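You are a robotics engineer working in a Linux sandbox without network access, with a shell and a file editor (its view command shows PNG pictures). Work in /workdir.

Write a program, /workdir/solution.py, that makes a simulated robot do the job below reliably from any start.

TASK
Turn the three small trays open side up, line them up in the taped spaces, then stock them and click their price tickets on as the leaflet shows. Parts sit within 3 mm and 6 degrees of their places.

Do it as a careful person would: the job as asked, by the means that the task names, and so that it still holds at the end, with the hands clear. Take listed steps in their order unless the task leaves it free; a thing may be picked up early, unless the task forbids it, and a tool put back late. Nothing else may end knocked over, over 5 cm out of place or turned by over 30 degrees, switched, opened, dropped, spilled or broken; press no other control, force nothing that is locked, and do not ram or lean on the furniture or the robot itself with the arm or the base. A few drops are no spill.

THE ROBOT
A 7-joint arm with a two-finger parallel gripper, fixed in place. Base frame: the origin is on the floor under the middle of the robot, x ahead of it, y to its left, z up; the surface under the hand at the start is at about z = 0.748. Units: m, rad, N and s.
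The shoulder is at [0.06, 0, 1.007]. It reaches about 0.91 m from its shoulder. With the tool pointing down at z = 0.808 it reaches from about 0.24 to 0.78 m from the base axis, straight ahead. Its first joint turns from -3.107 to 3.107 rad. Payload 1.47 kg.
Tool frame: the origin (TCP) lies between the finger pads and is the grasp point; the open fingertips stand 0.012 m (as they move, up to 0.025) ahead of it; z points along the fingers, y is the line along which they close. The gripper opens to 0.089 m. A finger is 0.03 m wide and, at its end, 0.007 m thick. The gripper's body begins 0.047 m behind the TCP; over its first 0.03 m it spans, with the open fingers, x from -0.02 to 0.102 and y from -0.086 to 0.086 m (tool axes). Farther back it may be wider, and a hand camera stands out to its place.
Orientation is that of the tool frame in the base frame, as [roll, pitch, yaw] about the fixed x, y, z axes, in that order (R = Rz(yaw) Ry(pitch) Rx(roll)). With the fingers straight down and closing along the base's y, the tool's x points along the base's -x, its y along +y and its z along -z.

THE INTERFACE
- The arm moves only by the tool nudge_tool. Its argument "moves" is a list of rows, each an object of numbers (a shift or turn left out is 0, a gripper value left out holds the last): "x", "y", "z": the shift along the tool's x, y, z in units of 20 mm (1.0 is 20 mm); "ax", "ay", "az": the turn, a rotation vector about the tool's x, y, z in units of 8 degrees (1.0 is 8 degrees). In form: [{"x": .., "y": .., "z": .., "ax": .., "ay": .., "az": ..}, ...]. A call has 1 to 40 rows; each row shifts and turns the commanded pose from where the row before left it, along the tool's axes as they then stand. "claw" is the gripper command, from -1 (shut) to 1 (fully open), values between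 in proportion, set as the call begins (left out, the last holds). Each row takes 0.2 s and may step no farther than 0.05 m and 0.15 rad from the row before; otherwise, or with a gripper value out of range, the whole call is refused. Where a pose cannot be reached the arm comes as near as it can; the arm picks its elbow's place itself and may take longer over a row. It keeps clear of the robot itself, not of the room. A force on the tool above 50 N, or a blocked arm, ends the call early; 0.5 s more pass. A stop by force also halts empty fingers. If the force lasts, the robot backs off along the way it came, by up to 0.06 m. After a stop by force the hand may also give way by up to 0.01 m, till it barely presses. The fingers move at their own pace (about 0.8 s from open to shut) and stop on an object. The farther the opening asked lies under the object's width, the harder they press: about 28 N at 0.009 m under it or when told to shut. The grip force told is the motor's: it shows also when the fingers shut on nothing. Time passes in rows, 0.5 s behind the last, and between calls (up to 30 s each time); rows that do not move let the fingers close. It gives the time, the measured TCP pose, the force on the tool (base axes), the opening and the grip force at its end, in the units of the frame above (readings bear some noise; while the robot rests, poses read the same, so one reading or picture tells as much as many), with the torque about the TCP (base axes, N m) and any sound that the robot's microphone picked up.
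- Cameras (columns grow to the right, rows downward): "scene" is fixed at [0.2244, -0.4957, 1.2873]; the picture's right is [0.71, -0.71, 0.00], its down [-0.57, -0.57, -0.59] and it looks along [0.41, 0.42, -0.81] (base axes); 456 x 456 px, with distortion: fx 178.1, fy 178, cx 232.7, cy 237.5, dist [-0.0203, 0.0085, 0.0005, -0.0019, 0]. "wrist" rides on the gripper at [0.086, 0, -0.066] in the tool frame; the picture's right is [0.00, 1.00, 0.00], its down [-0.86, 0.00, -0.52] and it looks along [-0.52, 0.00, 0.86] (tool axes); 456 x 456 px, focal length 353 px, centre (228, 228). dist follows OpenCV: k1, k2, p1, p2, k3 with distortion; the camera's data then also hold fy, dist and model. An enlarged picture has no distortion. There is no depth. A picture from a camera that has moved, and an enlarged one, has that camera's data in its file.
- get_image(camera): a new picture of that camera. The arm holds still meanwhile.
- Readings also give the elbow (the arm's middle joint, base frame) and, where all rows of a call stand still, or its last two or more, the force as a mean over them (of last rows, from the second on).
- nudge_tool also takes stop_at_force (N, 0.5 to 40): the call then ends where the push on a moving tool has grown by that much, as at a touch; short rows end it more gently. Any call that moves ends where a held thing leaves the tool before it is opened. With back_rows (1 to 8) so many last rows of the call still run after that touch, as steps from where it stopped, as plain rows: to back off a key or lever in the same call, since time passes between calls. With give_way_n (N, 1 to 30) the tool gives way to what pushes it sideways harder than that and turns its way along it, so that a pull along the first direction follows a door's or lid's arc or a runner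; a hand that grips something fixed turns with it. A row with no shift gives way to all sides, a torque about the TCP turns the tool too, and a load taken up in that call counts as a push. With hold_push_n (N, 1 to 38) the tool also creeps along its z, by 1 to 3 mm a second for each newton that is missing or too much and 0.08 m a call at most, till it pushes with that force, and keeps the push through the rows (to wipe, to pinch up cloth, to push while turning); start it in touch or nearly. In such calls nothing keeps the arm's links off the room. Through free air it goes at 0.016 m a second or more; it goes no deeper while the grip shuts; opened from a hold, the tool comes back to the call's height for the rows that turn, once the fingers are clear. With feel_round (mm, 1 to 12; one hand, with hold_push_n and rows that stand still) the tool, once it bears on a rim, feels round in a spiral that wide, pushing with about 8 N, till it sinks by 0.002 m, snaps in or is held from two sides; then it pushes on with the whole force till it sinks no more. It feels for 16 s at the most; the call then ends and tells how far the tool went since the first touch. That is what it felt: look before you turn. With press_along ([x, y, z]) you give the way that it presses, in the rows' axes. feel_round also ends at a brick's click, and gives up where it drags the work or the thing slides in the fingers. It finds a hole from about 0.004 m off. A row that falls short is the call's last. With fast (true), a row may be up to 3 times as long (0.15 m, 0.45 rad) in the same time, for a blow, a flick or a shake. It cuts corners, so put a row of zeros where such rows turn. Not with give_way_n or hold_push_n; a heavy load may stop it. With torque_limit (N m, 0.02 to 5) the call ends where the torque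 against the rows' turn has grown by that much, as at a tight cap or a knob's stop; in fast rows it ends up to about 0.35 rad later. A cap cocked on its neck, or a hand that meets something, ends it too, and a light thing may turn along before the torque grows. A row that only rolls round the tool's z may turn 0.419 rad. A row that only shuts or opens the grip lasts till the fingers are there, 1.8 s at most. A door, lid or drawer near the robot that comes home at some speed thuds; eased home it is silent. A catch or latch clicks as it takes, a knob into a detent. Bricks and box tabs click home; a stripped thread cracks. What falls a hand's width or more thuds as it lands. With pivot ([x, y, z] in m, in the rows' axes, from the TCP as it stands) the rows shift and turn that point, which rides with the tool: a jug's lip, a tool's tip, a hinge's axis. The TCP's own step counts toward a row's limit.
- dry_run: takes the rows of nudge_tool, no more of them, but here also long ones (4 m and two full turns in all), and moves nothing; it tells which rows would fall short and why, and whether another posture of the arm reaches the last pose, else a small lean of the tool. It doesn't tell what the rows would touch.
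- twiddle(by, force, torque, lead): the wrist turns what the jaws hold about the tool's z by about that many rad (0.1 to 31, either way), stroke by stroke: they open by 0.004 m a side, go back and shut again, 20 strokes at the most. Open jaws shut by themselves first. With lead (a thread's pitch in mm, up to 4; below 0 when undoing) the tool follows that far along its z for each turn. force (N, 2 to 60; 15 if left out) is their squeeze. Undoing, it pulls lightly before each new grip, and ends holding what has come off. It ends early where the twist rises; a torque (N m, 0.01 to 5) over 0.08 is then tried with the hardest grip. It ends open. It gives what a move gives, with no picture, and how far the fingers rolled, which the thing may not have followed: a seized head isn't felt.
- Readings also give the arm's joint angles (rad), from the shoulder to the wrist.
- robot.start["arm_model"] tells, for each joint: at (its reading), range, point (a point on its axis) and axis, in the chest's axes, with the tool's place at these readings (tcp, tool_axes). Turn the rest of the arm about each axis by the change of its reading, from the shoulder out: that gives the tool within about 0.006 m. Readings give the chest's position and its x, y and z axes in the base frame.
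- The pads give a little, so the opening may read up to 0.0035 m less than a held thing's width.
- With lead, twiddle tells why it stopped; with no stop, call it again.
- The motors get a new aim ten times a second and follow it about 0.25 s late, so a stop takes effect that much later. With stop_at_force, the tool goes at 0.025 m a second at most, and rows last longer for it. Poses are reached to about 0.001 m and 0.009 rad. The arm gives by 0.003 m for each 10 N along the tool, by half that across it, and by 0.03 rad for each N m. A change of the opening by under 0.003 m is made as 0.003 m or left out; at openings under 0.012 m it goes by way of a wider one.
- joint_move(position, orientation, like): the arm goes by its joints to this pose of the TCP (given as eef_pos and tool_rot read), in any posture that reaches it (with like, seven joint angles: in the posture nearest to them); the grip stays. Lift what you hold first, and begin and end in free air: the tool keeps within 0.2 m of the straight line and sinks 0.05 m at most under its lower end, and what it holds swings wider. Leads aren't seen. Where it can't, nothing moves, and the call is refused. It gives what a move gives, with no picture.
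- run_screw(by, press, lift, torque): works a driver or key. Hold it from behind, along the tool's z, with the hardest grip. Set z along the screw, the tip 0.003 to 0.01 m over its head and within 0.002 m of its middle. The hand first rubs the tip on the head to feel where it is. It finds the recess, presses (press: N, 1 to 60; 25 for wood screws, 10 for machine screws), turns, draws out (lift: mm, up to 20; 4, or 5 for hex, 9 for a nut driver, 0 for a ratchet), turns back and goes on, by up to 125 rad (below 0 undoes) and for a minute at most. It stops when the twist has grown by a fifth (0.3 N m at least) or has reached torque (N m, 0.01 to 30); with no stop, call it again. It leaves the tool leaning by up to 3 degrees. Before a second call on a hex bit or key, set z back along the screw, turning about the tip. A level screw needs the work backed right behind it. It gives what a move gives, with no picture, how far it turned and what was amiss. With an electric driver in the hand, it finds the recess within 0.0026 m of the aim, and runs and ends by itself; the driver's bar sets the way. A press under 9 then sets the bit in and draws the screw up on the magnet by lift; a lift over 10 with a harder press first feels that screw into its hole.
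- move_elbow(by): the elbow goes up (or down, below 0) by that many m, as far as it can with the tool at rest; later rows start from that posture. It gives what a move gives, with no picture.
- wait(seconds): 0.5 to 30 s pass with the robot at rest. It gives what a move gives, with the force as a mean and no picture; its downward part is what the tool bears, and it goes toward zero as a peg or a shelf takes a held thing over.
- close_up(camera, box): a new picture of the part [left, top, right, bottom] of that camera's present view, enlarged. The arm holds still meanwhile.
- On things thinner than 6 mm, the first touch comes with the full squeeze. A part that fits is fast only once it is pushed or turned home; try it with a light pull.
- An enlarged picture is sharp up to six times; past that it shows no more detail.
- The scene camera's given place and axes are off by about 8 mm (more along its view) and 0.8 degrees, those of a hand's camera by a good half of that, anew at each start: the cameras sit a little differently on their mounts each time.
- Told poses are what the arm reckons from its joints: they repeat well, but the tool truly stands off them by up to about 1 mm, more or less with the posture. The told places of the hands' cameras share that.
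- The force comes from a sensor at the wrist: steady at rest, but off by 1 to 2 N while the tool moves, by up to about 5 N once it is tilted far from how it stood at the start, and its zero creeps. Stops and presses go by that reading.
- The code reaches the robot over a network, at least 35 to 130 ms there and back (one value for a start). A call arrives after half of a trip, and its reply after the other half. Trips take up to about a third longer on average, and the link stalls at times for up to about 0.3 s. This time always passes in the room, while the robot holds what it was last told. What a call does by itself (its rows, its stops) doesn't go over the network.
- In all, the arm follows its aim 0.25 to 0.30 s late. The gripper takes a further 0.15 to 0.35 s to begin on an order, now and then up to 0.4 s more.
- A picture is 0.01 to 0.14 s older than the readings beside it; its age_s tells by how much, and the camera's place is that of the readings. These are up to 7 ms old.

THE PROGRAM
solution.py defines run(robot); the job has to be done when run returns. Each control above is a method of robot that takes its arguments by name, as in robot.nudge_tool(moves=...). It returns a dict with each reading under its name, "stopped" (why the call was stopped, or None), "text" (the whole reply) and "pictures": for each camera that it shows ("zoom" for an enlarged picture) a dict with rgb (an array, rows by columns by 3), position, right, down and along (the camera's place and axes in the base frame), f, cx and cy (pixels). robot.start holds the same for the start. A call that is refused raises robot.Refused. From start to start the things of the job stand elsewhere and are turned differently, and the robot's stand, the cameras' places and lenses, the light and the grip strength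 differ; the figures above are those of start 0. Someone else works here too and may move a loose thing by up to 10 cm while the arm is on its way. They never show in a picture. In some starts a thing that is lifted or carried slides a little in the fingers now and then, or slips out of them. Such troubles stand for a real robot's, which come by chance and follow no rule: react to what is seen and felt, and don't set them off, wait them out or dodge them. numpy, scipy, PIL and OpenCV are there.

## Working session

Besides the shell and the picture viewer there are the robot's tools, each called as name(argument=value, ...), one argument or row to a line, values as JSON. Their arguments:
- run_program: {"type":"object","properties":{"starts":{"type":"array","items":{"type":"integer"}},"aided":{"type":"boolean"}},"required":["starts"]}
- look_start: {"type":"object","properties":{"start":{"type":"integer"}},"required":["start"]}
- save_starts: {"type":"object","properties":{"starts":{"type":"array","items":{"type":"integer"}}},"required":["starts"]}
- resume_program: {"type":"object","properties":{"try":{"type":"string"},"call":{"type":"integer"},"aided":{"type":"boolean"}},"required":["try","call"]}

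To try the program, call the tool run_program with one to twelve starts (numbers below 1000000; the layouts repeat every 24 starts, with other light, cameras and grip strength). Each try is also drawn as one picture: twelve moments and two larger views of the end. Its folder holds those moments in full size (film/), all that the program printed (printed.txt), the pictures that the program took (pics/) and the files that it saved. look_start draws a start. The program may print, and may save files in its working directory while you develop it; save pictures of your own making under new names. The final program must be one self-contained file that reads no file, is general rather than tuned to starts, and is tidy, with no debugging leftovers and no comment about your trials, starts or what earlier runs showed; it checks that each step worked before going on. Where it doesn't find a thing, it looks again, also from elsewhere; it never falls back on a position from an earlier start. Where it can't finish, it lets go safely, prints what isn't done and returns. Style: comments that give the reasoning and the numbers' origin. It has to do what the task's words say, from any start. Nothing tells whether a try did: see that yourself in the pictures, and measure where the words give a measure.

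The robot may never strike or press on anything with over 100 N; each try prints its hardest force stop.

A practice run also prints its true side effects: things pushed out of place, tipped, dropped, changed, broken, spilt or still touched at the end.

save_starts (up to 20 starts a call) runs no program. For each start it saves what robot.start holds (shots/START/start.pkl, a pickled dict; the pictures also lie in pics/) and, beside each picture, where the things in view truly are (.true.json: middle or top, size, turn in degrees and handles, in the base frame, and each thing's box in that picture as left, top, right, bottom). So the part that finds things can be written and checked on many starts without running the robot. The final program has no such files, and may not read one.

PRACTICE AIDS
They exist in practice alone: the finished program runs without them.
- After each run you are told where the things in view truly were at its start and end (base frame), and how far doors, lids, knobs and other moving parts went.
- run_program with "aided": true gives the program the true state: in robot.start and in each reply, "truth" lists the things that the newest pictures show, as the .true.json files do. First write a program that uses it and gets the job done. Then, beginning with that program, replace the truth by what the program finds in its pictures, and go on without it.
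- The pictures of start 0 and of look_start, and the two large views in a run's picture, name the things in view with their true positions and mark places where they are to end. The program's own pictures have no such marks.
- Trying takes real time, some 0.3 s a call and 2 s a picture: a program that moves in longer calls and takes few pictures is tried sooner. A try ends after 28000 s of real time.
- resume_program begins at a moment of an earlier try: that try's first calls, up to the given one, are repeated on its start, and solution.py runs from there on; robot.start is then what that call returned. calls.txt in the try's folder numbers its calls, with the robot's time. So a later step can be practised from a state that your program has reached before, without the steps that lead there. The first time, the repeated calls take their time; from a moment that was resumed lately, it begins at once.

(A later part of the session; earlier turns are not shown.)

```bash
cd /workdir; cat src/d_scene.py
```

```text
# --------------------------------------------------------------------------------- the scene

def viewpoint(target, toward, distance, side):
    """The tool's pose with the camera at `distance` from the target, in the direction `toward`,
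    and standing out from the hand toward `side`."""
    up = unit(side - toward * (side @ toward))
    z = np.sin(CAMERA_TILT) * up - np.cos(CAMERA_TILT) * toward
    T = tool_pose(target + distance * toward, np.cross(up, toward), z)
    return T @ pose(-CAMERA)


def leaned(direction, azimuth, angle):
    return turn(np.cross(Z, heading(azimuth)) * angle) @ direction


def over(point, frame, middle, half):
    """Whether a point is over a rectangle that has its middle on the frame's x axis."""
    return (np.abs(apply(inverse(frame), point)[:2] - (middle, 0)) < half).all()


class Scene:
    """What is known of the bench, and how the hand gets about over it and looks at it."""

    def __init__(self, arm):
        self.arm, self.things = arm, []
        self.gain, self.mount = np.ones(3), np.zeros(6)
        self.plate = self.plate_body = self.leaflet = None
        self.clicked = set()        # the colours of the tickets that have held against a pull
        self.surveyed = False       # things that turn up after that may have fallen anyhow
        self.taken = None           # what has been picked up and not put down
        self.strays = []            # the colours and places that the last picture left unexplained
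        self.failures, self.rng = 0, np.random.default_rng(0)
        # Until the plate is found, the hand keeps over everything that may stand on the bench.
        self.ground = Solid.of(((0.2, -1, 0), (1.2, 1, PLATE_TOP + 0.08)))
        self.walls = Solid.of(((0.66, -1, 0), (1.2, 1, PLATE_TOP + 0.27)))
        self.column = Solid.of(((-0.07, -0.07, -0.4), (0.07, 0.07, 0.07))).moved(pose(arm.model.shoulder))

    # What stands where

    def solids(self, *but):
        return sum((thing.solid for thing in self.things if thing not in but), Solid())

    def obstacles(self, *but):
        return self.ground + self.walls + self.column + self.solids(*but)

    def stock(self):
        """The room that the trays' cartons take up, or will."""
        a, b, _ = TRAY_RIM
        return sum((Solid.of(((-a, -b, 0), (a, b, TRAY_FLOOR + CARTON[tray.colour][2]))).moved(tray.frame)
                    for tray in self.all("tray")), Solid())

    def all(self, kind, colour=None):
        return [thing for thing in self.things
                if thing.kind == kind and colour in (None, thing.colour)]

    def loose(self, *but):
        return [thing for thing in self.things if thing.kind != "tray" and thing not in but]

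    def missing(self, colour):
        """The kinds of which not all of that colour are known."""
        return [kind for kind in NUMBER if len(self.all(kind, colour)) < NUMBER[kind]]

    def renew(self, old, new):
        self.things = [thing for thing in self.things + [new] if thing not in (old, None)]
        return new

    def space(self, colour):
        return self.plate @ pose(Y * SPACES[colour] * SPACE_PITCH)

    def outward(self, point):
        """The azimuth of a point as seen from the shoulder."""
        x, y, _ = point - self.arm.model.shoulder
        return np.arctan2(y, x)

    def tray_at(self, point):
        return next((tray for tray in self.all("tray") if over(point, tray.frame, 0, TRAY_RIM[:2])), None)

    def floor(self, point):
        """The height of what a thing at this point rests on; None where nothing can rest."""
        if self.tray_at(point) and self.tray_at(point).state == "up":
            return self.plate[2, 3] + TRAY_FLOOR
        if over(point, self.plate, PLATE_MIDDLE, PLATE_HALF):
            return self.plate[2, 3]
        on_bench = over(point, self.plate, np.mean(BENCH_X), (np.ptp(BENCH_X) / 2, BENCH_Y))
        on_leaflet = self.leaflet is not None and over(point, self.leaflet, 0.2, (0.195, LEAFLET_HALF))
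        return self.plate[2, 3] - PLATE_THICK if on_bench and not on_leaflet else None

    # Getting about

    def whim(self):
        """Added to the costs of choices, so that what has just failed is tried in another way."""
        return 0.5 * self.failures * self.rng.random()

    def clearance(self, postures, body, obstacles):
        """The least gap to the obstacles that the arm, with `body` in its tool frame, leaves."""
        model = self.arm.model
        return min(body.moved(model.forward(postures)[0]).spacing(obstacles),
                   model.links(postures).spacing(self.ground + self.walls))

    def routes(self, start, goal, body, *but):
        """Clear ways from one posture to another, each a list of postures with the joints moving
        evenly in between. Where the direct way isn't clear, the arm is first drawn in and up."""
        obstacles = self.obstacles(*but)
        margin = min(0.012, self.clearance([start, goal], body, obstacles) - 0.001)

        def drawn_in(q, part):
            return q + part * np.array([0, -0.55 - q[1], -q[2], 1.9 - q[3], 0, 0, 0])

        def clear(a, b):
            count = 3 + int(np.abs(b - a).max() / 0.04)
            return self.clearance(np.linspace(a, b, count), body, obstacles) > margin

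        for first, last in sorted(product((0, 0.12, 0.3, 0.6, 1), repeat=2), key=sum):
            stops = [drawn_in(q, part) for q, part in ((start, first), (goal, last)) if part] + [goal]
            if all(clear(a, b) for a, b in zip([start] + stops, stops)):
                yield stops

    def travel(self, T, posture, load=Solid()):
        """Takes the tool, and a load in its frame, to a pose. No joint turns by more than 1.2 rad
        in one call, so that the robot has no reason to choose another way than the checked one."""
        arm = self.arm
        stops = next(self.routes(arm.posture, posture, hand(max(arm.opening, round(arm.gap, 3))) + load), None)
        if stops is None:
            raise Trouble("no clear way there")
        for stop in stops:
            count = 2 + int(np.abs(stop - arm.posture).max() / 1.2)
            for q in np.linspace(arm.posture, stop, count)[1:]:
                arm.swing(T if np.allclose(q, posture) else arm.model.forward(q)[0][0], q)

    def postures_along(self, path, near=None):
        """Postures along a path of tool poses; None if the arm can't follow it. They are sought
        from either end: close to the robot, the path's end may need the elbow swung aside."""
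        model = self.arm.model
        for way in (1, -1):
            for start in model.postures(path[::way][0], self.arm.posture if near is None else near):
                postures = model.follow(start, path[::way])
                if postures is not None and model.links(postures).spacing(self.ground + self.walls) > 0.005:
                    return postures[::way]
        return None

    def posture_for(self, path, body, obstacles, margin):
        """The same, if `body` (in the tool frame) also keeps a margin to the obstacles."""
        if all(map(self.arm.model.in_reach, path)) and body.moved(path).spacing(obstacles) > margin:
            return self.postures_along(path)
        return None

    def back_off(self):
        """After trouble: sets down what the hand may hold, opens a little, and rises."""
        arm = self.arm
        try:
            if arm.holding:
                drop = arm.aim[2, 3] - PLATE_TOP + PLATE_THICK
                arm.slide(shifted(arm.aim, -Z * drop), step=0.003, stop_at_force=4)
                arm.grip(min(OPEN, arm.gap + 0.008))
            arm.slide(arm.aim @ pose(-0.02 * Z), shifted(arm.aim @ pose(-0.04 * Z), 0.06 * Z), step=0.01)
        except Trouble as trouble:
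            print(f"While backing off: {trouble}")

    # Looking

    def snap(self):
        """A picture from where the hand is."""
        screen = fingers(round(self.arm.gap, 3)).moved(self.arm.tool)
        return View(self.arm.picture(), screen, self.gain, self.mount)

    def go_look(self, target, distance, toward=Z, side=None):
        """Takes the camera to see the target from a direction, or as nearly so as the arm can.
        The sides lie 10 degrees off the plate's edges: pixel rows along an edge make it step.
        With the elbow bent by over 2.7 rad the hand would come too near the arm itself."""
        arm, outward = self.arm, self.outward(target)
        sides = np.arange(10, 360, 40) * DEG if side is None else side + np.array([0, 20, -20]) * DEG
        present = np.arctan2(arm.tool[1, 0], arm.tool[0, 0])
        trials = []
        for lean, azimuth, farther in product((0, -10, 10, -20, -30, -40), sides, (0, 0.06)):
            cost = (abs(lean) / 10 + farther * 20 + 0.15 * abs(wrap(azimuth - present))
                    + 0.3 * abs(wrap(azimuth - (outward if side is None else side))) + self.whim())
            trials.append((cost, viewpoint(target, leaned(toward, outward, lean * DEG),
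                                           distance + farther, heading(azimuth))))
        obstacles = self.obstacles()
        for _, T in sorted(trials, key=lambda trial: trial[0]):
            postures = self.posture_for([T], hand(OPEN), obstacles, 0.02)
            if (postures is not None and postures[0, 3] < 2.7
                    and next(self.routes(arm.posture, postures[0], hand(OPEN)), None)):
                arm.grip(OPEN)
                return self.travel(T, postures[0])
        raise Trouble("no place to look from")

    def view(self, target, distance, toward=Z):
        self.go_look(target, distance, toward)
        return self.snap()

    def look(self, target, distance, toward=Z):
        self.notice(self.view(target, distance, toward))

    def in_plain_sight(self, point, view):
        """What stands in a tray shows well only from above that tray."""
        tray = self.tray_at(point)
        return not tray or np.linalg.norm((view.eye - tray.place)[:2]) < 0.08

    def notice(self, view):
        """Brings the cartons and tickets up to date with a picture. Those that it shows well are
        fitted anew. One that no longer fits is kept only if its colour is still there and nothing
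        explains that better: a lamp's sheen can hide half of a carton."""
        doubtful = []
        for thing in self.loose():
            others = self.obstacles(thing)
            if self.in_plain_sight(thing.place, view) and cover(thing, view, others)[0] > 0.75:
                fit = refine(thing, [view], others, reaches=(0.004, 0.0015, 0.001))
                coloured = cover(fit, view, others)[1]
                sure = fit.quality > 0.85 and coloured > 0.3
                self.renew(thing, fit if sure else None)
                if not sure and coloured > (0.3 if fit.quality > 0.6 else 0.7):
                    doubtful.append(fit if fit.quality > 0.6 else replace(thing, quality=0.6))
        self.strays = []
        for colour in SPACES:
            self.discover(view, colour)
        for thing in doubtful:
            rivals = [other for other in self.loose()
                      if other.colour == thing.colour and other.solid.spacing(thing.solid) < -0.003]
            if all(other.quality < thing.quality for other in rivals):
                self.things = [other for other in self.things if other not in rivals] + [thing]

    def discover(self, view, colour):
        """Adds the things behind the patches of a colour that no known thing explains."""
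        pixel = view.pixel(view.on_level(view.centre, PLATE_TOP))
        unknown = np.ones(view.clear.shape, np.uint8)
        for thing in self.all("carton", colour) + self.all("ticket", colour):
            if cover(thing, view, Solid())[1] > 0.3:
                unknown &= 1 - view.draw(thing.parts())
        for _ in range(10):
            # Opening by 12 mm drops the tape, and the fringes left round known things.
            evidence = view.patches[colour] * unknown
            left = cv2.morphologyEx(np.uint8(evidence * view.clear > 0.5), cv2.MORPH_OPEN, disc(0.006 / pixel))
            count, labels, stats, middles = cv2.connectedComponentsWithStats(left)
            i = 1 + stats[1:, 4].argmax() if count > 1 else 0
            if not i or stats[i, 4] * pixel ** 2 < 0.0009:      # a tray's sticker is 6 cm2
                return
            patch, others = np.uint8(labels == i), self.solids()
            middle = view.on_level(middles[i], PLATE_TOP + 0.02)
            level = self.floor(middle)
            if level is not None and self.in_plain_sight(middle, view):
                reach = max(0.025, stats[i, 2:4].max() * pixel / 2 - 0.02)
                thing = identify(colour, view.on_level(middles[i], level + 0.02) - 0.02 * Z, reach,
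                                 [view], evidence * cv2.dilate(patch, disc(0.020 / pixel)), others)
                # A carton that the picture cuts off may pass for a ticket.
                cut = (patch > cv2.erode(view.clear, disc(3), borderValue=0)).any()
                if (thing and (view.draw(thing.parts()) & patch).any() and cover(thing, view, others)[0] > 0.7
                        and thing.solid.spacing(others) > -0.006 and not (cut and thing.kind == "ticket")):
                    self.things.append(replace(thing, new=self.surveyed))
                    patch = view.draw(thing.parts())
                else:
                    self.strays.append((colour, middle))
            unknown &= 1 - patch

    def examine(self, colour, place, guess=None):
        """Looks at a place from above and from the sides, and makes out the thing of that colour
        there and how it lies. It is first taken to be the `guess`, resting as usual."""
        yaw = yaw_of(guess.frame if guess else self.plate)
        views = [self.view(place, 0.28)]
        views += [self.view(place, 0.28, leaned(Z, yaw + side, 28 * DEG)) for side in (0, np.pi)]
        others, fits = self.obstacles(guess), []
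        if guess and guess.state != "askew":
            ways = (("up", 0), ("lying", 0), ("lying", np.pi))[:3 if guess.kind == "ticket" else 1]
            fits = [refine(replace(guess, state=state, frame=guess.frame @ spun(Z * half)), views, others)
                    for state, half in ways]
        best = max(fits, key=lambda fit: fit.quality, default=None)
        LOG('examine', colour, guess and guess.kind, [round(f.quality, 2) for f in fits], apply(inverse(self.plate), place) * 1e3)
        if not best or best.quality < 0.85:
            views += [self.view(place, 0.28, leaned(Z, yaw + side * np.pi / 2, 28 * DEG)) for side in (1, -1)]
            self.renew(guess, None)
            fits = [refine(fit, views, others) for fit in fits] + self.tumbled(colour, place, views)
            best = max(fits, key=lambda fit: fit.quality - 0.1 * (fit.state == "askew"), default=None)
        self.renew(guess, None)
        KEEP(self, views, colour, place, guess)
        if not best or best.quality < 0.6:
            return None
        if best.kind == "carton":
            if best.state == "askew":
                views += [self.view(apply(best.body, best.middle), 0.28, unit(Z + 0.6 * end * best.body[:3, 0]))
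                          for end in (1, -1)]
            quarters = quarter_turns(best, views, others)
            if quarters:
                rolled = best.body @ about(best.middle, X * quarters * np.pi / 2)
                best = refine(replace(best, state="askew", frame=rolled), views, others, level=False)
        best = self.at_rest(best, views, others)
        if best.kind == "ticket" and best.state == "up" and label_side(best, views) < 0:
            best = replace(best, frame=best.frame @ spun(Z * np.pi))
        LOG('examined', str(best), best.state, best.quality, apply(inverse(self.plate), best.place) * 1e3, 'z', best.body[:3, 2], 'x', best.body[:3, 0])
        SHOW(self, views, [best], 'exam')
        return self.renew(None, replace(best, new=False))

    def make_sure(self, things):
        """Examines those that one picture from above doesn't settle."""
        for thing in things:
            if thing.new or thing.quality < 0.8:
                self.examine(thing.colour, thing.place, thing)

    def tumbled(self, colour, place, views):
        """Fits, in any pose, of the things of that colour that aren't known to be elsewhere."""
        known = sum((thing.solid for thing in self.loose() if thing.colour == colour), Solid())
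        others, middle, fits = self.obstacles(), np.r_[place[:2], PLATE_TOP + 0.02], []
        lines = [sight_lines(view, middle, colour, known, others) for view in views]
        found = [pair for kind in self.missing(colour) or NUMBER
                 for pair in tumble(Thing(kind, colour, "askew", pose(middle)), lines, self.rng)[:5]]
        for score, thing in found:
            if score > max(0.4, max(found, key=lambda pair: pair[0])[0] - 0.1):
                fits.append(refine(thing, views, others, level=False))
        LOG('tumbled', [(t.kind[0], round(float(s), 2)) for s, t in found], [round(f.quality, 2) for f in fits])
        return [fit for fit in fits if fit.solid.spacing(others) > -0.008]

    def at_rest(self, thing, views, others):
        """A thing that was fitted as askew, in its usual state if it is in one."""
        for state in ("up", "lying")[:1 + (thing.kind == "ticket")] if thing.state == "askew" else ():
            frame = thing.body @ inverse(LAID if state == "lying" else np.eye(4))
            level = self.floor(frame[:3, 3])
            if frame[2, 2] > np.cos(10 * DEG) and level is not None and abs(frame[2, 3] - level) < 0.006:
                fit = refine(replace(thing, state=state, frame=flat(*frame[:2, 3], level, yaw_of(frame))), views, others)
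                if fit.quality > thing.quality - 0.12:
                    return fit
        return thing

    def survey(self):
        """Looks over the strip behind the plate from end to end, and beside the plate's ends."""
        start = np.sign(apply(inverse(self.plate), self.arm.tool[:3, 3])[1]) or 1
        for y in start * np.linspace(0.5, -0.5, 6):
            self.look(apply(self.plate, (0.20 - 0.06 * (abs(y) > 0.4), y, 0)), 0.42)
        self.surveyed = True

    def search(self, colour, found, start):
        """Looks over the whole bench, beginning near `start`, till a thing of that colour is
        `found`; the second time at a slant, which moves a lamp's sheen."""
        places = [apply(self.plate, (x, k * SPACE_PITCH, 0)) for x in (0, 0.19, 0.36) for k in range(-2, 3)]
        places.sort(key=lambda place: np.linalg.norm((place - start)[:2]))
        tried = []
        for toward, place in product((Z, leaned(Z, 1.0, -10 * DEG)), places):
            if found():
                break
            self.look(place, 0.42, toward)
            for stray in [stray for shade, stray in self.strays if shade == colour]:
                if not found() and all(np.linalg.norm(stray - other) > 0.02 for other in tried):
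                    tried.append(stray)
                    self.examine(colour, stray)
        return found()

    def get_bearings(self):
        """Finds the plate, the camera's mount, the leaflet and the trays."""
        arm, shots = self.arm, []

        def shoot(target, distance, side, lean=0):
            self.go_look(target, distance, leaned(Z, side * DEG, lean * DEG), side * DEG)
            shots.append((arm.picture(), arm.tool))

        def views():
            return [View(picture, fingers(OPEN).moved(tool), self.gain, self.mount) for picture, tool in shots]

        for x in (0.53, 0.42, 0.60):
            for y, side in ((0.25, 12), (0, -8), (-0.25, -12)):
                shoot(np.array([x, y, PLATE_TOP]), 0.53, side)
            self.gain = white_balance([picture for picture, _ in shots])
            score, plate = find_plate(views())
            if score > 0.6:     # a plate scores 0.9 to 1.4
                break
        else:
            raise Trouble("the plate isn't to be seen")
        overviews = len(shots)
        self.furnish(plate)
        self.walls += Solid.of(((-0.2, -0.6, 0), (0.3, 0.6, 0.08)),
                               ((0.24, -0.6, 0), (0.5, 0.6, 0.27))).moved(plate)
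        # Views with the camera on all sides of the hand tell its mount from the plate's place.
        for distance in (0.30, 0.36):
            for y, side, lean in ((-0.119, -110, -10), (-0.119, -20, 31), (0, 35, 10),
                                  (0.119, 20, 31), (0.119, 110, -10)):
                shoot(apply(plate, (0.02, y, 0)), distance, side, lean)
            self.plate, self.mount, miss = calibrate(views(), plate, shots[0][1])
            if miss < 0.4:      # a good fit misses by 0.2 px
                break
        else:
            raise Trouble("the tape can't be made out")
        for x in (0.26, 0.34):
            for y in (0.2, -0.2):
                shoot(apply(self.plate, (x, y, 0)), 0.42, 8, -8)
            self.leaflet = find_leaflet(views(), self.plate)
            if self.leaflet is not None:
                break
        self.furnish(self.plate)
        for colour in SPACES:
            middle = self.space(colour)[:3, 3]
            near = sorted(views()[:overviews], key=lambda view: np.linalg.norm(view.eye - middle))
            tray = find_tray(near[:2], middle, 0.1)
            self.things.append(replace(tray or Thing("tray", colour, "down", self.space(colour)),
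                                       colour=colour))

    def furnish(self, plate):
        """Sets up the fixed obstacles: bench, plate and studs; wall and leaflet."""
        (a, b), low = PLATE_HALF, -PLATE_THICK
        spans = [((BENCH_X[0], -1, low - 0.1), (1, 1, low)),
                 ((PLATE_MIDDLE - a, -b, low), (PLATE_MIDDLE + a, b, 0))]
        spans += [((STUD_X - 0.003, k * SPACE_PITCH + y - 0.003, 0),
                   (STUD_X + 0.003, k * SPACE_PITCH + y + 0.003, STUD_HEIGHT))
                  for k in SPACES.values() for y in (-0.025, 0.025)]
        self.ground, self.plate_body = Solid.of(*spans).moved(plate), Solid.of(spans[1]).moved(plate)
        self.walls = Solid.of(((-0.4, BENCH_Y, low), (1, 1, 1))).moved(plate)
        if self.leaflet is not None:    # all that lies behind its face, with 3 mm to spare
            half = LEAFLET_HALF + 0.003
            sheet = Solid.of(((-0.003, -half, 0), (0.2, half, LEAFLET_LENGTH)))
            self.walls += sheet.moved(self.leaflet @ spun(Y * LEAFLET_LEAN))
```

```bash
cd /workdir; cat src/e_plan.py; cat src/g_cartons.py
```

```text
# ------------------------------------------------------------------------ taking and putting

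LIFT = 0.085        # takes a thing from the bench 10 mm over the trays' handles
# The opening asked lies so far under a thing's width. That presses a soft carton with 15 N; the
# full 28 N would dent it.
SQUEEZE = 0.0065


@dataclass(eq=False)
class Grip:
    """A way to take a thing, with the tool's pose in its body's frame."""
    cost: float
    width: float
    tool: np.ndarray


@dataclass(eq=False)
class Goal:
    """Where a thing is to rest, and its body's frame as the fingers let go."""
    cost: float
    thing: Thing
    body: np.ndarray


@dataclass(eq=False)
class Reach:
    """One end of a move: the hand's way down, its opening, and what the tightness there costs."""
    path: np.ndarray
    opening: float
    cost: float
    postures: np.ndarray = None


@dataclass(eq=False)
class Move:
    cost: float
    thing: Thing
    grip: Grip
    goal: Goal
    take: Reach
    put: Reach


def pinch(cost, width, tip, y, z):
    """The grips, with the camera on either side, that have the fingertips' middle at `tip`."""
    return [Grip(cost, width, tool_pose(tip - z * fingertip(width), side * y, z)) for side in (1, -1)]


def way_down(T):
    """From above to a tool pose, in the plane of the pads."""
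    return between(shifted(T, LIFT * unit(Z - T[2, 1] * T[:3, 1])), T, 6)


def reach_for(scene, thing, body, T, width, *but):
    """The way down to a tool pose at a thing whose body's frame is `body`, with the opening that
    leaves the most room; None if there is no room. Gaps under 6 mm cost, but not those to the
    ground, whose height is known to a millimetre."""
    if T[2, 2] > -0.3 or not scene.arm.model.in_reach(T):
        return None
    path = way_down(T)
    others, own = scene.walls + scene.column + scene.solids(thing, *but), thing.shape.moved(body)
    shut = hand(width).moved(T)
    if (shut.spacing(scene.ground) < 0.0005 or own.spacing(others) < -0.004
            or PALM.moved(T).spacing(scene.stock()) < 0.003):
        return None
    most, rooms = shut.spacing(others, 0.006), []
    for side in (0.012, 0.0065, 0.004, 0.0018):
        opening = round(min(width + 2 * side, OPEN), 4)
        swept = hand(opening).moved(path)
        if most > 0 and swept.spacing(scene.ground) > 0.0005:
            rooms.append((min(most, swept.spacing(others + own, 0.006)), opening))
            if rooms[-1][0] == most:
                break
    room, opening = max(rooms, default=(0, 0))
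    return Reach(path, opening, (0.006 - room) / 0.002) if room > 0.0005 else None


def with_postures(scene, reach, near):
    postures = scene.postures_along(reach.path, near)
    if postures is None:
        return None
    return replace(reach, postures=postures, cost=reach.cost + scene.arm.model.strain(postures[-1], near))


def taking(scene, thing, grip, *but):
    """The hand's way to a grip, with the arm's postures, or None."""
    take = reach_for(scene, thing, thing.body, thing.body @ grip.tool, grip.width, *but)
    return with_postures(scene, take, scene.arm.posture) if take else None


def can_take(scene, grips, *but):
    """Tells of a goal whether the thing could be taken from there by one of the grips."""
    return lambda goal: any(taking(scene, goal.thing, grip, *but) for grip in grips)


def load_of(thing, grip):
    return thing.shape.moved(inverse(grip.tool))


def plan_move(scene, thing, grips, goals, wanted=lambda goal: True):
    """The cheapest move of a thing by one of the grips to one of the goals, or None. A goal has to
    be `wanted` too, which is asked last because it may take long."""
    grips, goals = (sorted([replace(choice, cost=choice.cost + scene.whim()) for choice in choices],
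                           key=lambda choice: choice.cost) for choices in (grips, goals))
    best, wanted = None, lru_cache(None)(wanted)
    for grip in grips:
        if not goals or best and grip.cost + goals[0].cost >= best.cost:
            break
        take = taking(scene, thing, grip)
        for goal in goals if take else []:
            cost = grip.cost + take.cost + goal.cost
            if best and cost >= best.cost:
                break
            put = reach_for(scene, thing, goal.body, goal.body @ grip.tool, grip.width)
            if not put or best and cost + put.cost >= best.cost or not wanted(goal):
                continue
            put = with_postures(scene, put, take.postures[0])
            if not put or best and cost + put.cost >= best.cost:
                continue
            body = hand(grip.width) + load_of(thing, grip)
            if next(scene.routes(take.postures[0], put.postures[0], body, thing), None):
                best = Move(cost + put.cost, thing, grip, goal, take, put)
    return best


def free_goals(scene, thing, state, lie=np.eye(4)):
    """Goals on the bench behind the plate and beside its ends; `lie` is the frame of a thing that
    is to be askew, on such a spot. Those with much room round them, near the thing, and 0.55 m
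    from the shoulder (where the hand can lean any way) are cheapest."""
    spots = [(x, y) for x in (0.17, 0.205) for y in np.arange(-0.52, 0.53, 0.04)]
    spots += [(x, y) for x in np.arange(-0.11, 0.14, 0.04) for y in (-0.51, 0.51)]
    others, patch = scene.walls + scene.solids(thing), Solid.of(((-0.04, -0.04, 0), (0.04, 0.04, 0.05)))
    goals = []
    for x, y in spots:
        spot = scene.plate @ pose((x, y, -PLATE_THICK))
        room, place = patch.moved(spot).spacing(others, 0.04), spot[:3, 3]
        if room > 0.015:
            radius = np.linalg.norm((place - scene.arm.model.shoulder)[:2])
            cost = 30 * (0.04 - room) + 3 * apart(spot, thing.frame) + 8 * abs(radius - 0.55)
            for degrees in range(0, 360, 30):
                resting = replace(thing, state=state, frame=spot @ spun(Z * degrees * DEG) @ lie,
                                  new="askew" in (state, thing.state))
                goals.append(Goal(cost, resting, resting.body))
    return goals


def holds(arm, width):
    """Whether the fingers are shut on something that wide. The pads give by up to 3.5 mm."""
    return arm.holding and width - 0.0045 < arm.gap < width + 0.003


def take(scene, move):
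    """Shuts the fingers on the thing. A last picture on the way shows whether it is still there;
    being at a slant, that picture is true to 3 mm only."""
    arm, thing, path = scene.arm, move.thing, move.take.path
    scene.travel(path[0], move.take.postures[0])
    arm.grip(move.take.opening)
    view, others = scene.snap(), scene.obstacles(thing)
    fit = refine(thing, [view], others, reaches=(0.003, 0.0015, 0.001))
    share, coloured = cover(fit, view, others)
    LOG('hover', fit.quality, share, coloured, (inverse(thing.frame) @ fit.frame)[:2, 3] * 1e3, wrap(yaw_of(fit.frame) - yaw_of(thing.frame)) / DEG); SHOW(scene, view, [fit], 'hover')
    if share > 0.3 and (fit.quality < 0.45 or coloured < 0.25 or not near(fit.frame, thing.frame, 0.004, 5)):
        scene.notice(view)
        raise Trouble(f"the {thing} isn't where it was")
    arm.slide(path[1])
    if arm.slide(path[-1], step=0.004, stop_at_force=5) and apart(arm.tool, path[-1]) > 0.003:
        raise Trouble(f"the fingers met something at the {thing}")
    arm.grip(move.grip.width - SQUEEZE if move.grip.width > 0.02 else 0)
    DBG(scene, 'shut')
    if not holds(arm, move.grip.width):
        raise Trouble(f"the fingers missed the {thing}")
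    scene.renew(thing, None)
    scene.taken = thing


def bring(scene, move):
    """Lifts the held thing and carries it over its place."""
    arm = scene.arm
    arm.slide(move.take.path[-2], step=0.005)
    arm.slide(move.take.path[0], step=0.015)
    DBG(scene, 'lifted')
    if holds(arm, move.grip.width):
        scene.travel(move.put.path[0], move.put.postures[0], load_of(move.thing, move.grip))
    if not holds(arm, move.grip.width):
        raise Trouble(f"the {move.thing} has slipped")


def let_go(scene, move):
    arm = scene.arm
    DBG(scene, 'put')
    arm.grip(move.put.opening)
    scene.renew(None, move.goal.thing)
    scene.taken = None
    arm.slide(move.put.path[-2], step=0.006)
    arm.slide(move.put.path[0], step=0.02)


def put(scene, move):
    """Sets the held thing down. It is let go 0.5 mm over its place: pressing it on would push it
    aside, as the arm gives askew."""
    arm, path = scene.arm, shifted(move.put.path, 0.0005 * Z)
    arm.slide(path[1])
    if arm.slide(path[-2], step=0.005, stop_at_force=5) or (
            arm.slide(path[-1], step=0.002, stop_at_force=3) and apart(arm.tool, path[-1]) > 0.012):
        raise Trouble(f"the {move.thing} met something over its place")
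    let_go(scene, move)


def carry(scene, move, finish=put):
    """Makes a move. If it fails with the thing still in the hand, that goes back where it was.
    For a small correction the thing is raised by just 2 mm."""
    arm, start, end = scene.arm, move.take.path[-1], move.put.path[-1]
    LOG('MOVE', move.thing.kind, move.thing.colour, move.thing.state, '->', move.goal.thing.state, 'cost', move.cost, 'grip', move.grip.cost, 'tilt', np.arccos(-move.take.path[-1][2, 2]) / DEG, np.arccos(-move.put.path[-1][2, 2]) / DEG, 'open', move.take.opening * 1e3, move.put.opening * 1e3, 'rooms', move.take.cost, move.put.cost, 'from', apply(inverse(scene.plate), move.thing.place) * 1e3, 'to', apply(inverse(scene.plate), move.goal.thing.place) * 1e3)
    take(scene, move)
    if finish is put and apart(start, end) < 0.012 and np.linalg.norm(twist(start, end)) < 15 * DEG:
        arm.slide(shifted(start, 0.002 * Z), shifted(end, 0.002 * Z), shifted(end, 0.0005 * Z), step=0.002)
        return let_go(scene, move)
    try:
        bring(scene, move)
        finish(scene, move)
        scene.failures = 0
    except Trouble:
        if holds(arm, move.grip.width):
            arm.slide(shifted(arm.tool, Z * max(0.005, move.put.path[0][2, 3] - arm.tool[2, 3])), step=0.01)
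            scene.travel(move.take.path[0], move.take.postures[0], load_of(move.thing, move.grip))
            put(scene, replace(move, goal=Goal(0, move.thing, move.thing.body), put=move.take))
        raise



# --------------------------------------------------------------------------------- the cartons

SLOTS = (0, 1, -1)


def carton_grips(carton, tilts=range(-60, 61, 12), alongs=(0, 0.02, -0.02), quarters=0):
    """Across the carton from above (once it is rolled by so many quarter turns), 20 mm deep, or
    6.5 mm deep, with the thin fingertips alone, where it is tight. The hand may tilt along it."""
    _, width, height = np.array(CARTON[carton.colour])[[0, 2, 1] if quarters % 2 else [0, 1, 2]]
    rolled, grips = turn(X * quarters * np.pi / 2), []
    for tilt, along, deep in product(tilts, alongs, (True, False)):
        z = turn(Y * tilt * DEG) @ -Z
        depth = 0.020 if deep else 0.008 * -z[2] - 0.007 * abs(z[0]) - 0.0015     # the rib stays out
        tip = np.array([along, 0, (height - depth) / 2]) + z * depth / 2 / max(-z[2], 0.5)
        if depth > 0:
            grips += pinch(abs(tilt) / 24 + 100 * abs(along) + 4 * (not deep), width,
                           carton.middle + rolled @ tip, rolled @ Y, rolled @ z)
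    return grips


def slot(scene, colour, number):
    """A carton's place in its tray: halfway between where the tray is and where it should be."""
    tray, space = scene.all("tray", colour)[0], scene.space(colour)
    return between(facing(tray.frame, space), space, 3)[1] @ pose((0, number * CARTON_PITCH, TRAY_FLOOR))


def slot_goals(carton, frame, asides=(0,)):
    """The place, either way round. Set down a little aside, a carton needs a second move."""
    frames = [(2.5 * bool(aside), frame @ flat(0, aside, 0, yaw)) for aside in asides for yaw in (0, np.pi)]
    return [Goal(cost, replace(carton, frame=frame), frame) for cost, frame in frames]


def carton_at(scene, colour, frame):
    """The carton of that colour that is nearer to this place than to the next, or None."""
    return next((carton for carton in scene.all("carton", colour)
                 if near(carton.frame, frame, CARTON_PITCH / 2 - 0.002, 45)), None)


def fetch_carton(scene, colour, frame):
    """Brings the loose carton that is easiest to take. If none can be brought in one move, one is
    first set down where it can be taken from straight above."""
    def loose():
        placed = [carton_at(scene, colour, slot(scene, colour, number)) for number in SLOTS]
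        return [carton for carton in scene.all("carton", colour) if carton not in placed]

    def move_of(carton):
        grips = carton_grips(carton)
        return (plan_move(scene, carton, grips, slot_goals(carton, frame, (0, 0.004, -0.004)))
                or plan_move(scene, carton, grips, free_goals(scene, carton, "up")))

    def effort(carton):
        move = move_of(carton)
        return move.cost + 10 * (scene.tray_at(move.goal.thing.place) is None) if move else 100 + scene.whim()

    if not scene.search(colour, loose, scene.arm.tool[:3, 3]):
        raise Trouble(f"a {colour} carton isn't to be found")
    place = min(loose(), key=effort).place
    scene.look(place, 0.30)
    scene.make_sure([carton for carton in loose() if apart(carton.frame, pose(place)) < 0.04])
    carton = min(loose(), key=lambda carton: apart(carton.frame, pose(place)), default=None)
    if not carton or apart(carton.frame, pose(place)) > 0.04:
        scene.look(place, 0.45)
    elif carton.state == "up":
        move = move_of(carton)
        carry(scene, move) if move else free_up(scene, carton)


def stock_tray(scene, colour, allowed=0.0015):
    """Fills the middle place first, and puts a carton right before the next one stands beside it.
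    A carton has to be within 3 mm and 6 degrees; the aim is half of that, at first."""
    for tries in range(16):
        clear_up(scene)
        line_up_tray(scene, colour, allowed + 0.0001)
        tray = scene.all("tray", colour)[0]
        scene.make_sure([thing for thing in scene.loose() if scene.tray_at(thing.place) is tray])
        if any(thing.state == "askew" for thing in scene.loose()):
            continue
        frames = [slot(scene, colour, number) for number in SLOTS]
        places = [(frame, carton_at(scene, colour, frame)) for frame in frames]
        LOG('stock', colour, [((inverse(frame) @ carton.frame)[:2, 3] * 1e3, round(float(off_by(frame, carton.frame)[1] / DEG), 1), round(carton.quality, 2)) for frame, carton in places if carton])
        wrong = [(frame, carton) for frame, carton in places
                 if not (carton and near(carton.frame, frame, allowed if tries < 8 else 0.0022, 3))]
        if not wrong:
            return
        frame, carton = min(wrong, key=lambda place: place[1] is None)
        filled = Thing("carton", colour, "up", frame).solid
        if any(thing.solid.spacing(filled) < 0.002 for thing in scene.loose(carton)):
            make_room(scene, filled, 0.002, carton)
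        elif carton:
            move = plan_move(scene, carton, carton_grips(carton), slot_goals(carton, frame))
            carry(scene, move) if move else free_up(scene, carton)
        else:
            fetch_carton(scene, colour, frame)
    raise Trouble(f"the {colour} cartons don't come to their places")
```

```bash
cd /workdir; cat src/f_trays.py; cat src/h_tickets.py
```

```text
# ----------------------------------------------------------------------------------- the trays

# An upturned tray stands on its handles, so its long rims are 14 mm off the plate. One finger goes
# under the far rim and levers it up while the studs hold the near rim; the other finger then shuts
# on the wall, and the hand swings the tray over.
STAGE_X = STUD_X + 0.094            # the tray's middle for that: its rim 9 mm from the studs
RIM_DEPTH = 0.022                   # how far the fingers reach over the rim
# The tray's angle, the hand's pitch (degrees), and how far the finger has been pushed in.
LEVER = ((5, 50, 0.002), (10, 48, 0.004), (15, 46, 0.008), (22, 43, 0.016), (30, 39, 0.022),
         (40, 34, 0.025), (50, 30, 0.025))
# As steep as leaves the upper finger 4 mm over the tray: the hand then clears the cartons behind.
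HOOK_PITCH, HOOK_HEIGHT = 51, 0.0078


def see_tray(scene, colour):
    """Looks at the tray of that space from above. If it doesn't show well there, it is sought
    from three sides, and then looked at where it is."""
    tray = scene.all("tray", colour)[0]
    for distance in (0.38, 0.46):
        views = [scene.view(tray.place + 0.01 * X, 0.33)]
        found = refine(tray, views, reaches=(0.003, 0.0015, 0.001))
        if found.quality < 0.85:
            found = find_tray(views, tray.place, 0.1)
        if not found or found.quality < 0.8:
            views += [scene.view(tray.place, distance, leaned(Z, side * DEG, 15 * DEG)) for side in (90, 200, 340)]
            found = find_tray(views, tray.place, 0.12)
        if found:
            moved = apart(found.frame, tray.frame)
            tray = scene.renew(tray, replace(found, colour=colour, frame=facing(found.frame, scene.plate)))
            LOG('seen', colour, tray.state, (inverse(scene.space(colour)) @ tray.frame)[:3, 3] * 1e3, wrap(yaw_of(tray.frame) - yaw_of(scene.plate), np.pi) / DEG, tray.quality, len(views), np.arccos(tray.frame[2, 2]) / DEG)
            if moved < 0.04:
                break
    if not found:
        raise Trouble(f"the tray of the {colour} space isn't to be seen")
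    scene.notice(views[0])
    return tray


def hanging(scene, tray):
    """The end (1 or -1) of an upturned tray whose handle has dropped off the plate, or 0."""
    return next((end for end in (1, -1)
                 if apply(tray.frame, Y * end * TRAY_RIM[1])[2] < scene.plate[2, 3] - 0.006), 0)


def lift_handle(scene, tray, end):
    """Gets a dropped handle back on the plate. The fingertips press the tray's end against the
    plate's, and take it up by their friction; at the top it slides in."""
    arm, gap = scene.arm, 0.040
    inward = -end * unit(tray.frame[:3, 1] * (1, 1, 0))
    wall = apply(tray.frame, (0, end * 0.1050, TRAY_HEIGHT - 0.024))      # halfway up
    for side in (1, -1):
        touch = tool_pose(wall - inward * FINGER_HALF + Z * fingertip(gap), side * np.cross(inward, Z), -Z)
        start = shifted(touch, -0.008 * inward)
        path = [shifted(start, 0.09 * Z), start, shifted(touch, 0.08 * inward + 0.02 * Z)]
        postures = scene.posture_for(path, hand(gap), scene.obstacles(*scene.all("tray")), 0.002)
        if postures is not None:
            break
    else:
        raise Trouble("the tray's end can't be reached")
    scene.travel(path[0], postures[0])
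    arm.grip(gap)
    if arm.slide(start, step=0.005, stop_at_force=5):
        raise Trouble("the fingers met something beside the tray")
    caught = arm.slide(shifted(touch, 0.08 * inward), step=0.002, stop_at_force=4)
    DBG(scene, 'against')
    if caught:
        # The wall leans by 14 degrees; going up at 20 keeps the pressure on.
        top = shifted(arm.tool, 0.022 * Z + 0.009 * inward)
        arm.slide(shifted(arm.tool, 0.001 * inward), top, step=0.002, pressing=True)
        DBG(scene, 'up')
        arm.slide(shifted(top, 0.03 * inward), step=0.003, stop_at_force=6)
        DBG(scene, 'in')
    scene.renew(tray, replace(tray, frame=flat(*(tray.place + (arm.tool - touch)[:3, 3])[:2], scene.plate[2, 3], yaw_of(tray.frame))))
    arm.slide(shifted(arm.tool, 0.07 * Z - 0.01 * inward))


def drag_tray(scene, tray, goal):
    """Presses both open fingertips on an upturned tray and slides it. They hold better on the
    plastic than the tray does on the plate, but creep, so the slide is quick and a little long."""
    way, angle = (goal - tray.frame)[:3, 3], wrap(yaw_of(goal) - yaw_of(tray.frame))
    beyond = shifted(goal, 0.03 * way) @ spun(Z * (0.06 * angle + np.clip(angle, -1.5 * DEG, 1.5 * DEG)))
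    for side in (1, -1):
        touch = tool_pose(Z * (TRAY_HEIGHT + fingertip(OPEN)), -side * Y, -Z)
        start, end = tray.frame @ touch, beyond @ touch
        path = [shifted(start, 0.07 * Z), start, end, shifted(end, 0.07 * Z)]
        postures = scene.posture_for(path, hand(OPEN), scene.obstacles(*scene.all("tray")), 0.001)
        if postures is not None:
            break
    else:
        raise Trouble("the tray can't be reached to slide it")
    scene.travel(path[0], postures[0])
    scene.renew(tray, replace(tray, frame=goal))
    press_and_slide(scene.arm, start, end, 6)


def at_rim(frame, point, pitch, gap, camera, depth=0.0):
    """The tool pointing back over a tray and down by `pitch` degrees, with the lower pad's face
    on a point (in the tray's frame) and its tip `depth` past it."""
    z = -np.cos(pitch * DEG) * X - np.sin(pitch * DEG) * Z
    up = np.cross(Y, z)
    return frame @ tool_pose(point + up * gap / 2 - z * (fingertip(gap) - depth), camera * up, z)


def raised_rim(degrees):
    """The far rim of an upturned tray at that angle. The tray first tips over the ends of its
    handles, 22 mm from its middle, and from 14 degrees on over the near rim."""
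    half, lean = TRAY_RIM[0], turn(-Y * degrees * DEG)
    if degrees < 14:
        return lean @ (half + 0.022, 0, HANDLE) - 0.022 * X
    return lean @ (2 * half, 0, 0) - (half + 0.0015) * X


def flip_tray(scene, tray, goal):
    arm = scene.arm
    tip = np.array([TRAY_RIM[0] + 0.004, 0, HOOK_HEIGHT])
    rim = raised_rim(LEVER[-1][0]) - LEVER[-1][2] * X
    for camera in (1, -1):
        hook = at_rim(tray.frame, tip, HOOK_PITCH, OPEN, camera)
        lever = [at_rim(tray.frame, tip - 0.011 * X, HOOK_PITCH, OPEN, camera)]
        lever += [at_rim(tray.frame, raised_rim(angle) - push * X, pitch, OPEN, camera, 0.011)
                  for angle, pitch, push in LEVER]
        # The lower pad stays where it is while the hand shuts.
        shut = [(gap, at_rim(tray.frame, rim, LEVER[-1][1], gap, camera, 0.011)) for gap in (0.062, 0.036)]
        lifted = shifted(shut[-1][1], 0.032 * Z)
        over = shifted(lifted, 0.01 * Z) @ spun(X * camera * 20 * DEG)
        # The tray hangs nearly level when the hand is 8 degrees past upright.
        down = at_rim(goal, np.array([-0.075, 0, 0.047]), 98, 0.004, camera, RIM_DEPTH)
        above = shifted(down, 0.10 * Z)
        path = [shifted(hook, 0.09 * Z), hook, *lever, lifted, over, *between(over, above, 5)[1:], down]
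        postures = scene.posture_for(path, hand(0.004), scene.obstacles(tray), 0.001)
        if postures is not None and hand(OPEN).moved([hook, *lever]).spacing(scene.obstacles(tray)) > 0:
            break
    else:
        raise Trouble("the tray's rim can't be reached")
    scene.travel(path[0], postures[0])
    arm.slide(shifted(hook, 0.012 * Z), step=0.02)
    if arm.slide(hook, step=0.003, stop_at_force=6) and apart(arm.tool, hook) > 0.003:
        raise Trouble("the finger met something beside the tray")
    arm.slide(lever[0], step=0.003)
    arm.slide(*lever[1:], step=0.006)
    DBG(scene, 'levered')
    for gap, T in shut:
        arm.slide(T, step=0.005, claw=arm.claw(gap))
    arm.grip(0)
    arm.slide(lifted, step=0.004)
    DBG(scene, 'lifted')
    if not 0.001 < arm.gap < 0.008:
        raise Trouble("the tray's wall isn't between the fingers")
    arm.slide(over, above, step=0.012)
    DBG(scene, 'above')
    arm.slide(shifted(down, 0.018 * Z), step=0.015)
    arm.slide(shifted(down, -0.004 * Z), step=0.002, stop_at_force=3)
    DBG(scene, 'down')
    arm.grip(0.016)
    scene.renew(tray, replace(tray, state="up", frame=goal))
    arm.slide(arm.aim @ pose(-0.07 * Z), step=0.015)


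def shift_tray(scene, tray, goal):
    """Pinches a long wall of an upright tray, which leans out by 14 degrees, and slides it. An
    empty one that stands far off is lifted, as the studs or the plate's edge may be in its way."""
    arm, opening = scene.arm, 0.018
    empty = not any(scene.tray_at(thing.place) is tray for thing in scene.loose())
    lift = 0.035 * Z * (empty and not near(tray.frame, goal, 0.025, 20))
    for half, camera in product((spun(Z * np.pi), np.eye(4)), (1, -1)):
        wall = at_rim(half, np.array([-0.0778, 0, 0.047]), 104, 0.004, camera, RIM_DEPTH)
        start, end = tray.frame @ wall, goal @ wall
        path = [start @ pose(-0.07 * Z), start, shifted(start, lift), shifted(end, lift), end, end @ pose(-0.07 * Z)]
        postures = scene.posture_for(path, hand(opening), scene.obstacles(tray), 0.001)
        if postures is not None:
            break
    else:
        raise Trouble("the tray's wall can't be reached")
    scene.travel(path[0], postures[0])
    arm.grip(opening)
    arm.slide(start @ pose(-0.032 * Z))
    if arm.slide(start, step=0.004, stop_at_force=4):
        raise Trouble("the fingers met something at the tray's wall")
    arm.grip(0)
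    DBG(scene, 'pinched')
    if not arm.holding:
        arm.grip(opening)
        raise Trouble("the fingers missed the tray's wall")
    if arm.slide(*path[2:5] if lift.any() else [end], step=0.003, stop_at_force=12):
        raise Trouble("the tray is caught on something")
    DBG(scene, 'shifted')
    arm.grip(opening)
    scene.renew(tray, replace(tray, frame=goal))
    arm.slide(path[-1], step=0.015)


def stage(scene, colour):
    """Where an upturned tray is turned over; the outer ones stand 10 mm aside to make room."""
    return scene.space(colour) @ pose((STAGE_X, 0.010 * SPACES[colour], 0))


def stage_tray(scene, colour):
    for _ in range(6):
        tray = see_tray(scene, colour)
        if tray.state == "up" or near(tray.frame, stage(scene, colour), 0.004, 3):
            return tray
        if hanging(scene, tray):
            lift_handle(scene, tray, hanging(scene, tray))
        else:
            drag_tray(scene, tray, stage(scene, colour))
    raise Trouble("the tray doesn't slide to where it is to be turned")


def turn_tray(scene, colour):
    for _ in range(3):
        tray = stage_tray(scene, colour)
        if tray.state == "up":
            return
        flip_tray(scene, tray, scene.space(colour))
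    raise Trouble("the tray doesn't turn over")


def line_up_tray(scene, colour, allowed=0.0016):
    """The tray has to be within 3 mm, and pictures are true to about half a millimetre."""
    for allowed in (allowed, allowed, 0.0022, 0.0024, 0.0024):
        tray = see_tray(scene, colour)
        if tray.state == "down":
            turn_tray(scene, colour)
        elif near(tray.frame, scene.space(colour), allowed, 1.2):
            return
        else:
            shift_tray(scene, tray, scene.space(colour))
    raise Trouble("the tray doesn't come to its space")


# --------------------------------------------------------------------------------- the tickets

# A lying ticket is taken by its ends and stood up on the bench, then taken by the faces of its
# card and pressed on the studs. Its label is on the +x side of its body.
SKIM = 0.0015       # how near a fingertip's corner comes to the bench
FINGER_HALF = 0.015


def pressing_grips():
    """By the card's faces, with the fingertips on the foot: they can't slip under the push."""
    return pinch(0, CARD, Z * (FOOT_HEIGHT + 0.0008), X, -Z)


def raising_grips():
    """By the ends, from a slant, so that the hand leans the other way once the ticket stands. One
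    corner of the fingertips skims the bench before, the other one after."""
    grips = []
    for tilt in (60, 52, 44, 36, 28):
        turned = turn(-Y * (np.pi / 2 + LYING - tilt * DEG))
        z, edge = turned @ -Z, turned @ X * FINGER_HALF
        height = SKIM + edge[2]
        lying_up = LAID[2, :3]
        x = (SKIM - LAID[2, 3] - lying_up @ (edge + height * Z)) / lying_up[0]
        grips += pinch(abs(tilt - 50) / 16, TICKET_LENGTH, np.array([x, 0, height]), Y, z)
    return grips


def ticket_grips(ticket):
    """Grips for moving a ticket as it is: by its ends, or else across its card or its foot."""
    grips = []
    for tilt in np.arange(-60, 61, 15) * DEG:
        cost, corner = abs(tilt) * 2, FINGER_HALF * abs(np.sin(tilt))
        z, edge = turn(Y * tilt) @ -Z, turn(Y * tilt) @ X
        if ticket.state == "up":
            grips += pinch(cost + 1, TICKET_LENGTH, Z * (SKIM + corner), Y, z)
            for y in (0, 0.02, -0.02):
                tip = np.array([0, y, FOOT_HEIGHT + SKIM + corner])
                grips += pinch(cost + 50 * abs(y), CARD, tip, X, turn(X * tilt) @ -Z)
            continue
        for shift in (0, 0.008, 0.016, 0.024):
            # Unshifted, the fingertips' lower corner goes under the foot.
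            tip = np.array([shift - 0.017 - 0.012 * np.sign(tilt) * edge[0], 0, SKIM + corner])
            grips += pinch(cost + 100 * shift, TICKET_LENGTH, apply(inverse(LAID), tip), Y, z @ LAID[:3, :3])
        for y, over in product((0, 0.02, -0.02), (SKIM, 2 * SKIM)):
            tip = np.array([-CARD / 2 - over - corner, y, FOOT_HEIGHT / 2])
            grips += pinch(cost + 1000 * over + 50 * abs(y), FOOT_HEIGHT, tip, Z, turn(Z * tilt) @ X)
    return grips


def standing_goals(scene, ticket):
    """On a free spot. It may be let go leaning: it falls back on its foot from up to 30 degrees."""
    edge = X * FOOT_WIDTH / 2
    return [Goal(goal.cost + lean / 10, goal.thing, goal.body @ about(edge, Y * lean * DEG))
            for goal in free_goals(scene, ticket, "up") for lean in (0, 7, 14)]


def studs(scene, colour):
    """The frame of a ticket that is clicked on, with its label to the shopper."""
    return scene.space(colour) @ flat(STUD_X, 0, 0, np.pi)


def see_ticket(scene, colour):
    """Finds a ticket and examines it, which tells how it lies or which way it faces."""
    def known():
        return max(scene.all("ticket", colour), key=lambda ticket: ticket.quality, default=None)

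    if not scene.search(colour, known, scene.arm.tool[:3, 3]):
        raise Trouble(f"the {colour} ticket isn't to be found")
    place = known().place
    scene.look(place, 0.28)
    ticket = known() and scene.examine(colour, known().place, known())
    if not ticket or ticket.kind != "ticket":
        scene.look(place, 0.45)
        raise Trouble(f"the {colour} ticket isn't where it was")
    scene.things = [thing for thing in scene.things if thing not in scene.all("ticket", colour)] + [ticket]
    return ticket


def stand_ticket(scene, ticket):
    """Stands a ticket where it can be taken by its faces. If one move can't do that, it is first
    laid where and how the hand can stand it up."""
    can_press, can_raise = (can_take(scene, grips, ticket) for grips in (pressing_grips(), raising_grips()))
    if ticket.state == "up":
        move = plan_move(scene, ticket, ticket_grips(ticket), free_goals(scene, ticket, "up"), can_press)
    else:
        move = (plan_move(scene, ticket, raising_grips(), standing_goals(scene, ticket), can_press)
                or plan_move(scene, ticket, ticket_grips(ticket), free_goals(scene, ticket, "lying"), can_raise))
    carry(scene, move) if move else free_up(scene, ticket)


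def push_on(arm, seat, free):
    """Pushes the held ticket down, 4 N harder with each step, until it snaps (at about 22 N). The
    aim yields to side forces, so the studs' chamfers lead it. Gives whether it is on the studs:
    there it sinks to 1.2 mm over its seat, while on top of them it stays at 7 mm."""
    for _ in range(20):
        push, entered = arm.force - free, (arm.tool - seat)[2, 3] < 0.0035
        LOG('press', (arm.tool - seat)[:3, 3] * 1e3, arm.force, arm.heard)
        if push[2] > (33 if entered else 10):
            break
        last = arm.heard == "snap"
        arm.slide(shifted(arm.aim, push * (1.2e-4, 1.2e-4, 0) - 0.0015 * Z), pressing=True)
        if last:
            break
    return entered


def click(scene, move):
    """Presses the held ticket on its studs, and tries it with a pull of 4 to 8 N (it comes off at
    17 N). Its place in the hand is less sure along the card than across."""
    arm, seat = scene.arm, move.put.path[-1]
    for along, across in ((0, 0), (2, 0), (-2, 0), (0, 2), (0, -2), (4, 0), (-4, 0)):
        above = shifted(seat @ pose((along / 1000, across / 1000, 0)), (STUD_HEIGHT + 0.003) * Z)
        arm.slide(above, step=0.015)
        free = arm.force
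        arm.slide(shifted(above, -0.005 * Z), step=0.002, stop_at_force=8)
        if push_on(arm, seat, free):
            break
        arm.slide(shifted(arm.tool, 0.003 * Z), pressing=True)
    else:
        raise Trouble(f"the {move.thing} doesn't find its studs")
    seated = arm.tool
    arm.slide(seated, shifted(seated, 0.003 * Z), step=0.005, pressing=True)
    LOG('pull', (seated - seat)[:3, 3] * 1e3, (arm.tool - seated)[:3, 3] * 1e3, arm.force, arm.heard)
    if (arm.tool - seated)[2, 3] > 0.001:
        raise Trouble(f"the {move.thing} hasn't clicked on")
    arm.slide(seated)
    let_go(scene, move)
    scene.clicked.add(move.thing.colour)


def fit_ticket(scene, colour):
    seat = studs(scene, colour)
    for _ in range(10):
        clear_up(scene)
        ticket = see_ticket(scene, colour)
        if ticket.state == "askew":
            continue
        if (colour in scene.clicked and ticket.state == "up" and near(ticket.frame, seat, 0.003, 3)
                and ticket.frame[:3, 0] @ seat[:3, 0] > 0):
            return
        scene.clicked.discard(colour)
        seated = replace(ticket, state="up", frame=seat)
        if any(thing.solid.spacing(seated.solid) < 0.02 for thing in scene.loose(ticket)):
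            make_room(scene, seated.solid, 0.02, ticket)
            continue
        move = ticket.state == "up" and plan_move(scene, ticket, pressing_grips(), [Goal(0, seated, seat)])
        if move:
            carry(scene, move, click)
        else:
            stand_ticket(scene, ticket)
    raise Trouble(f"the {colour} ticket doesn't come on its studs")
```

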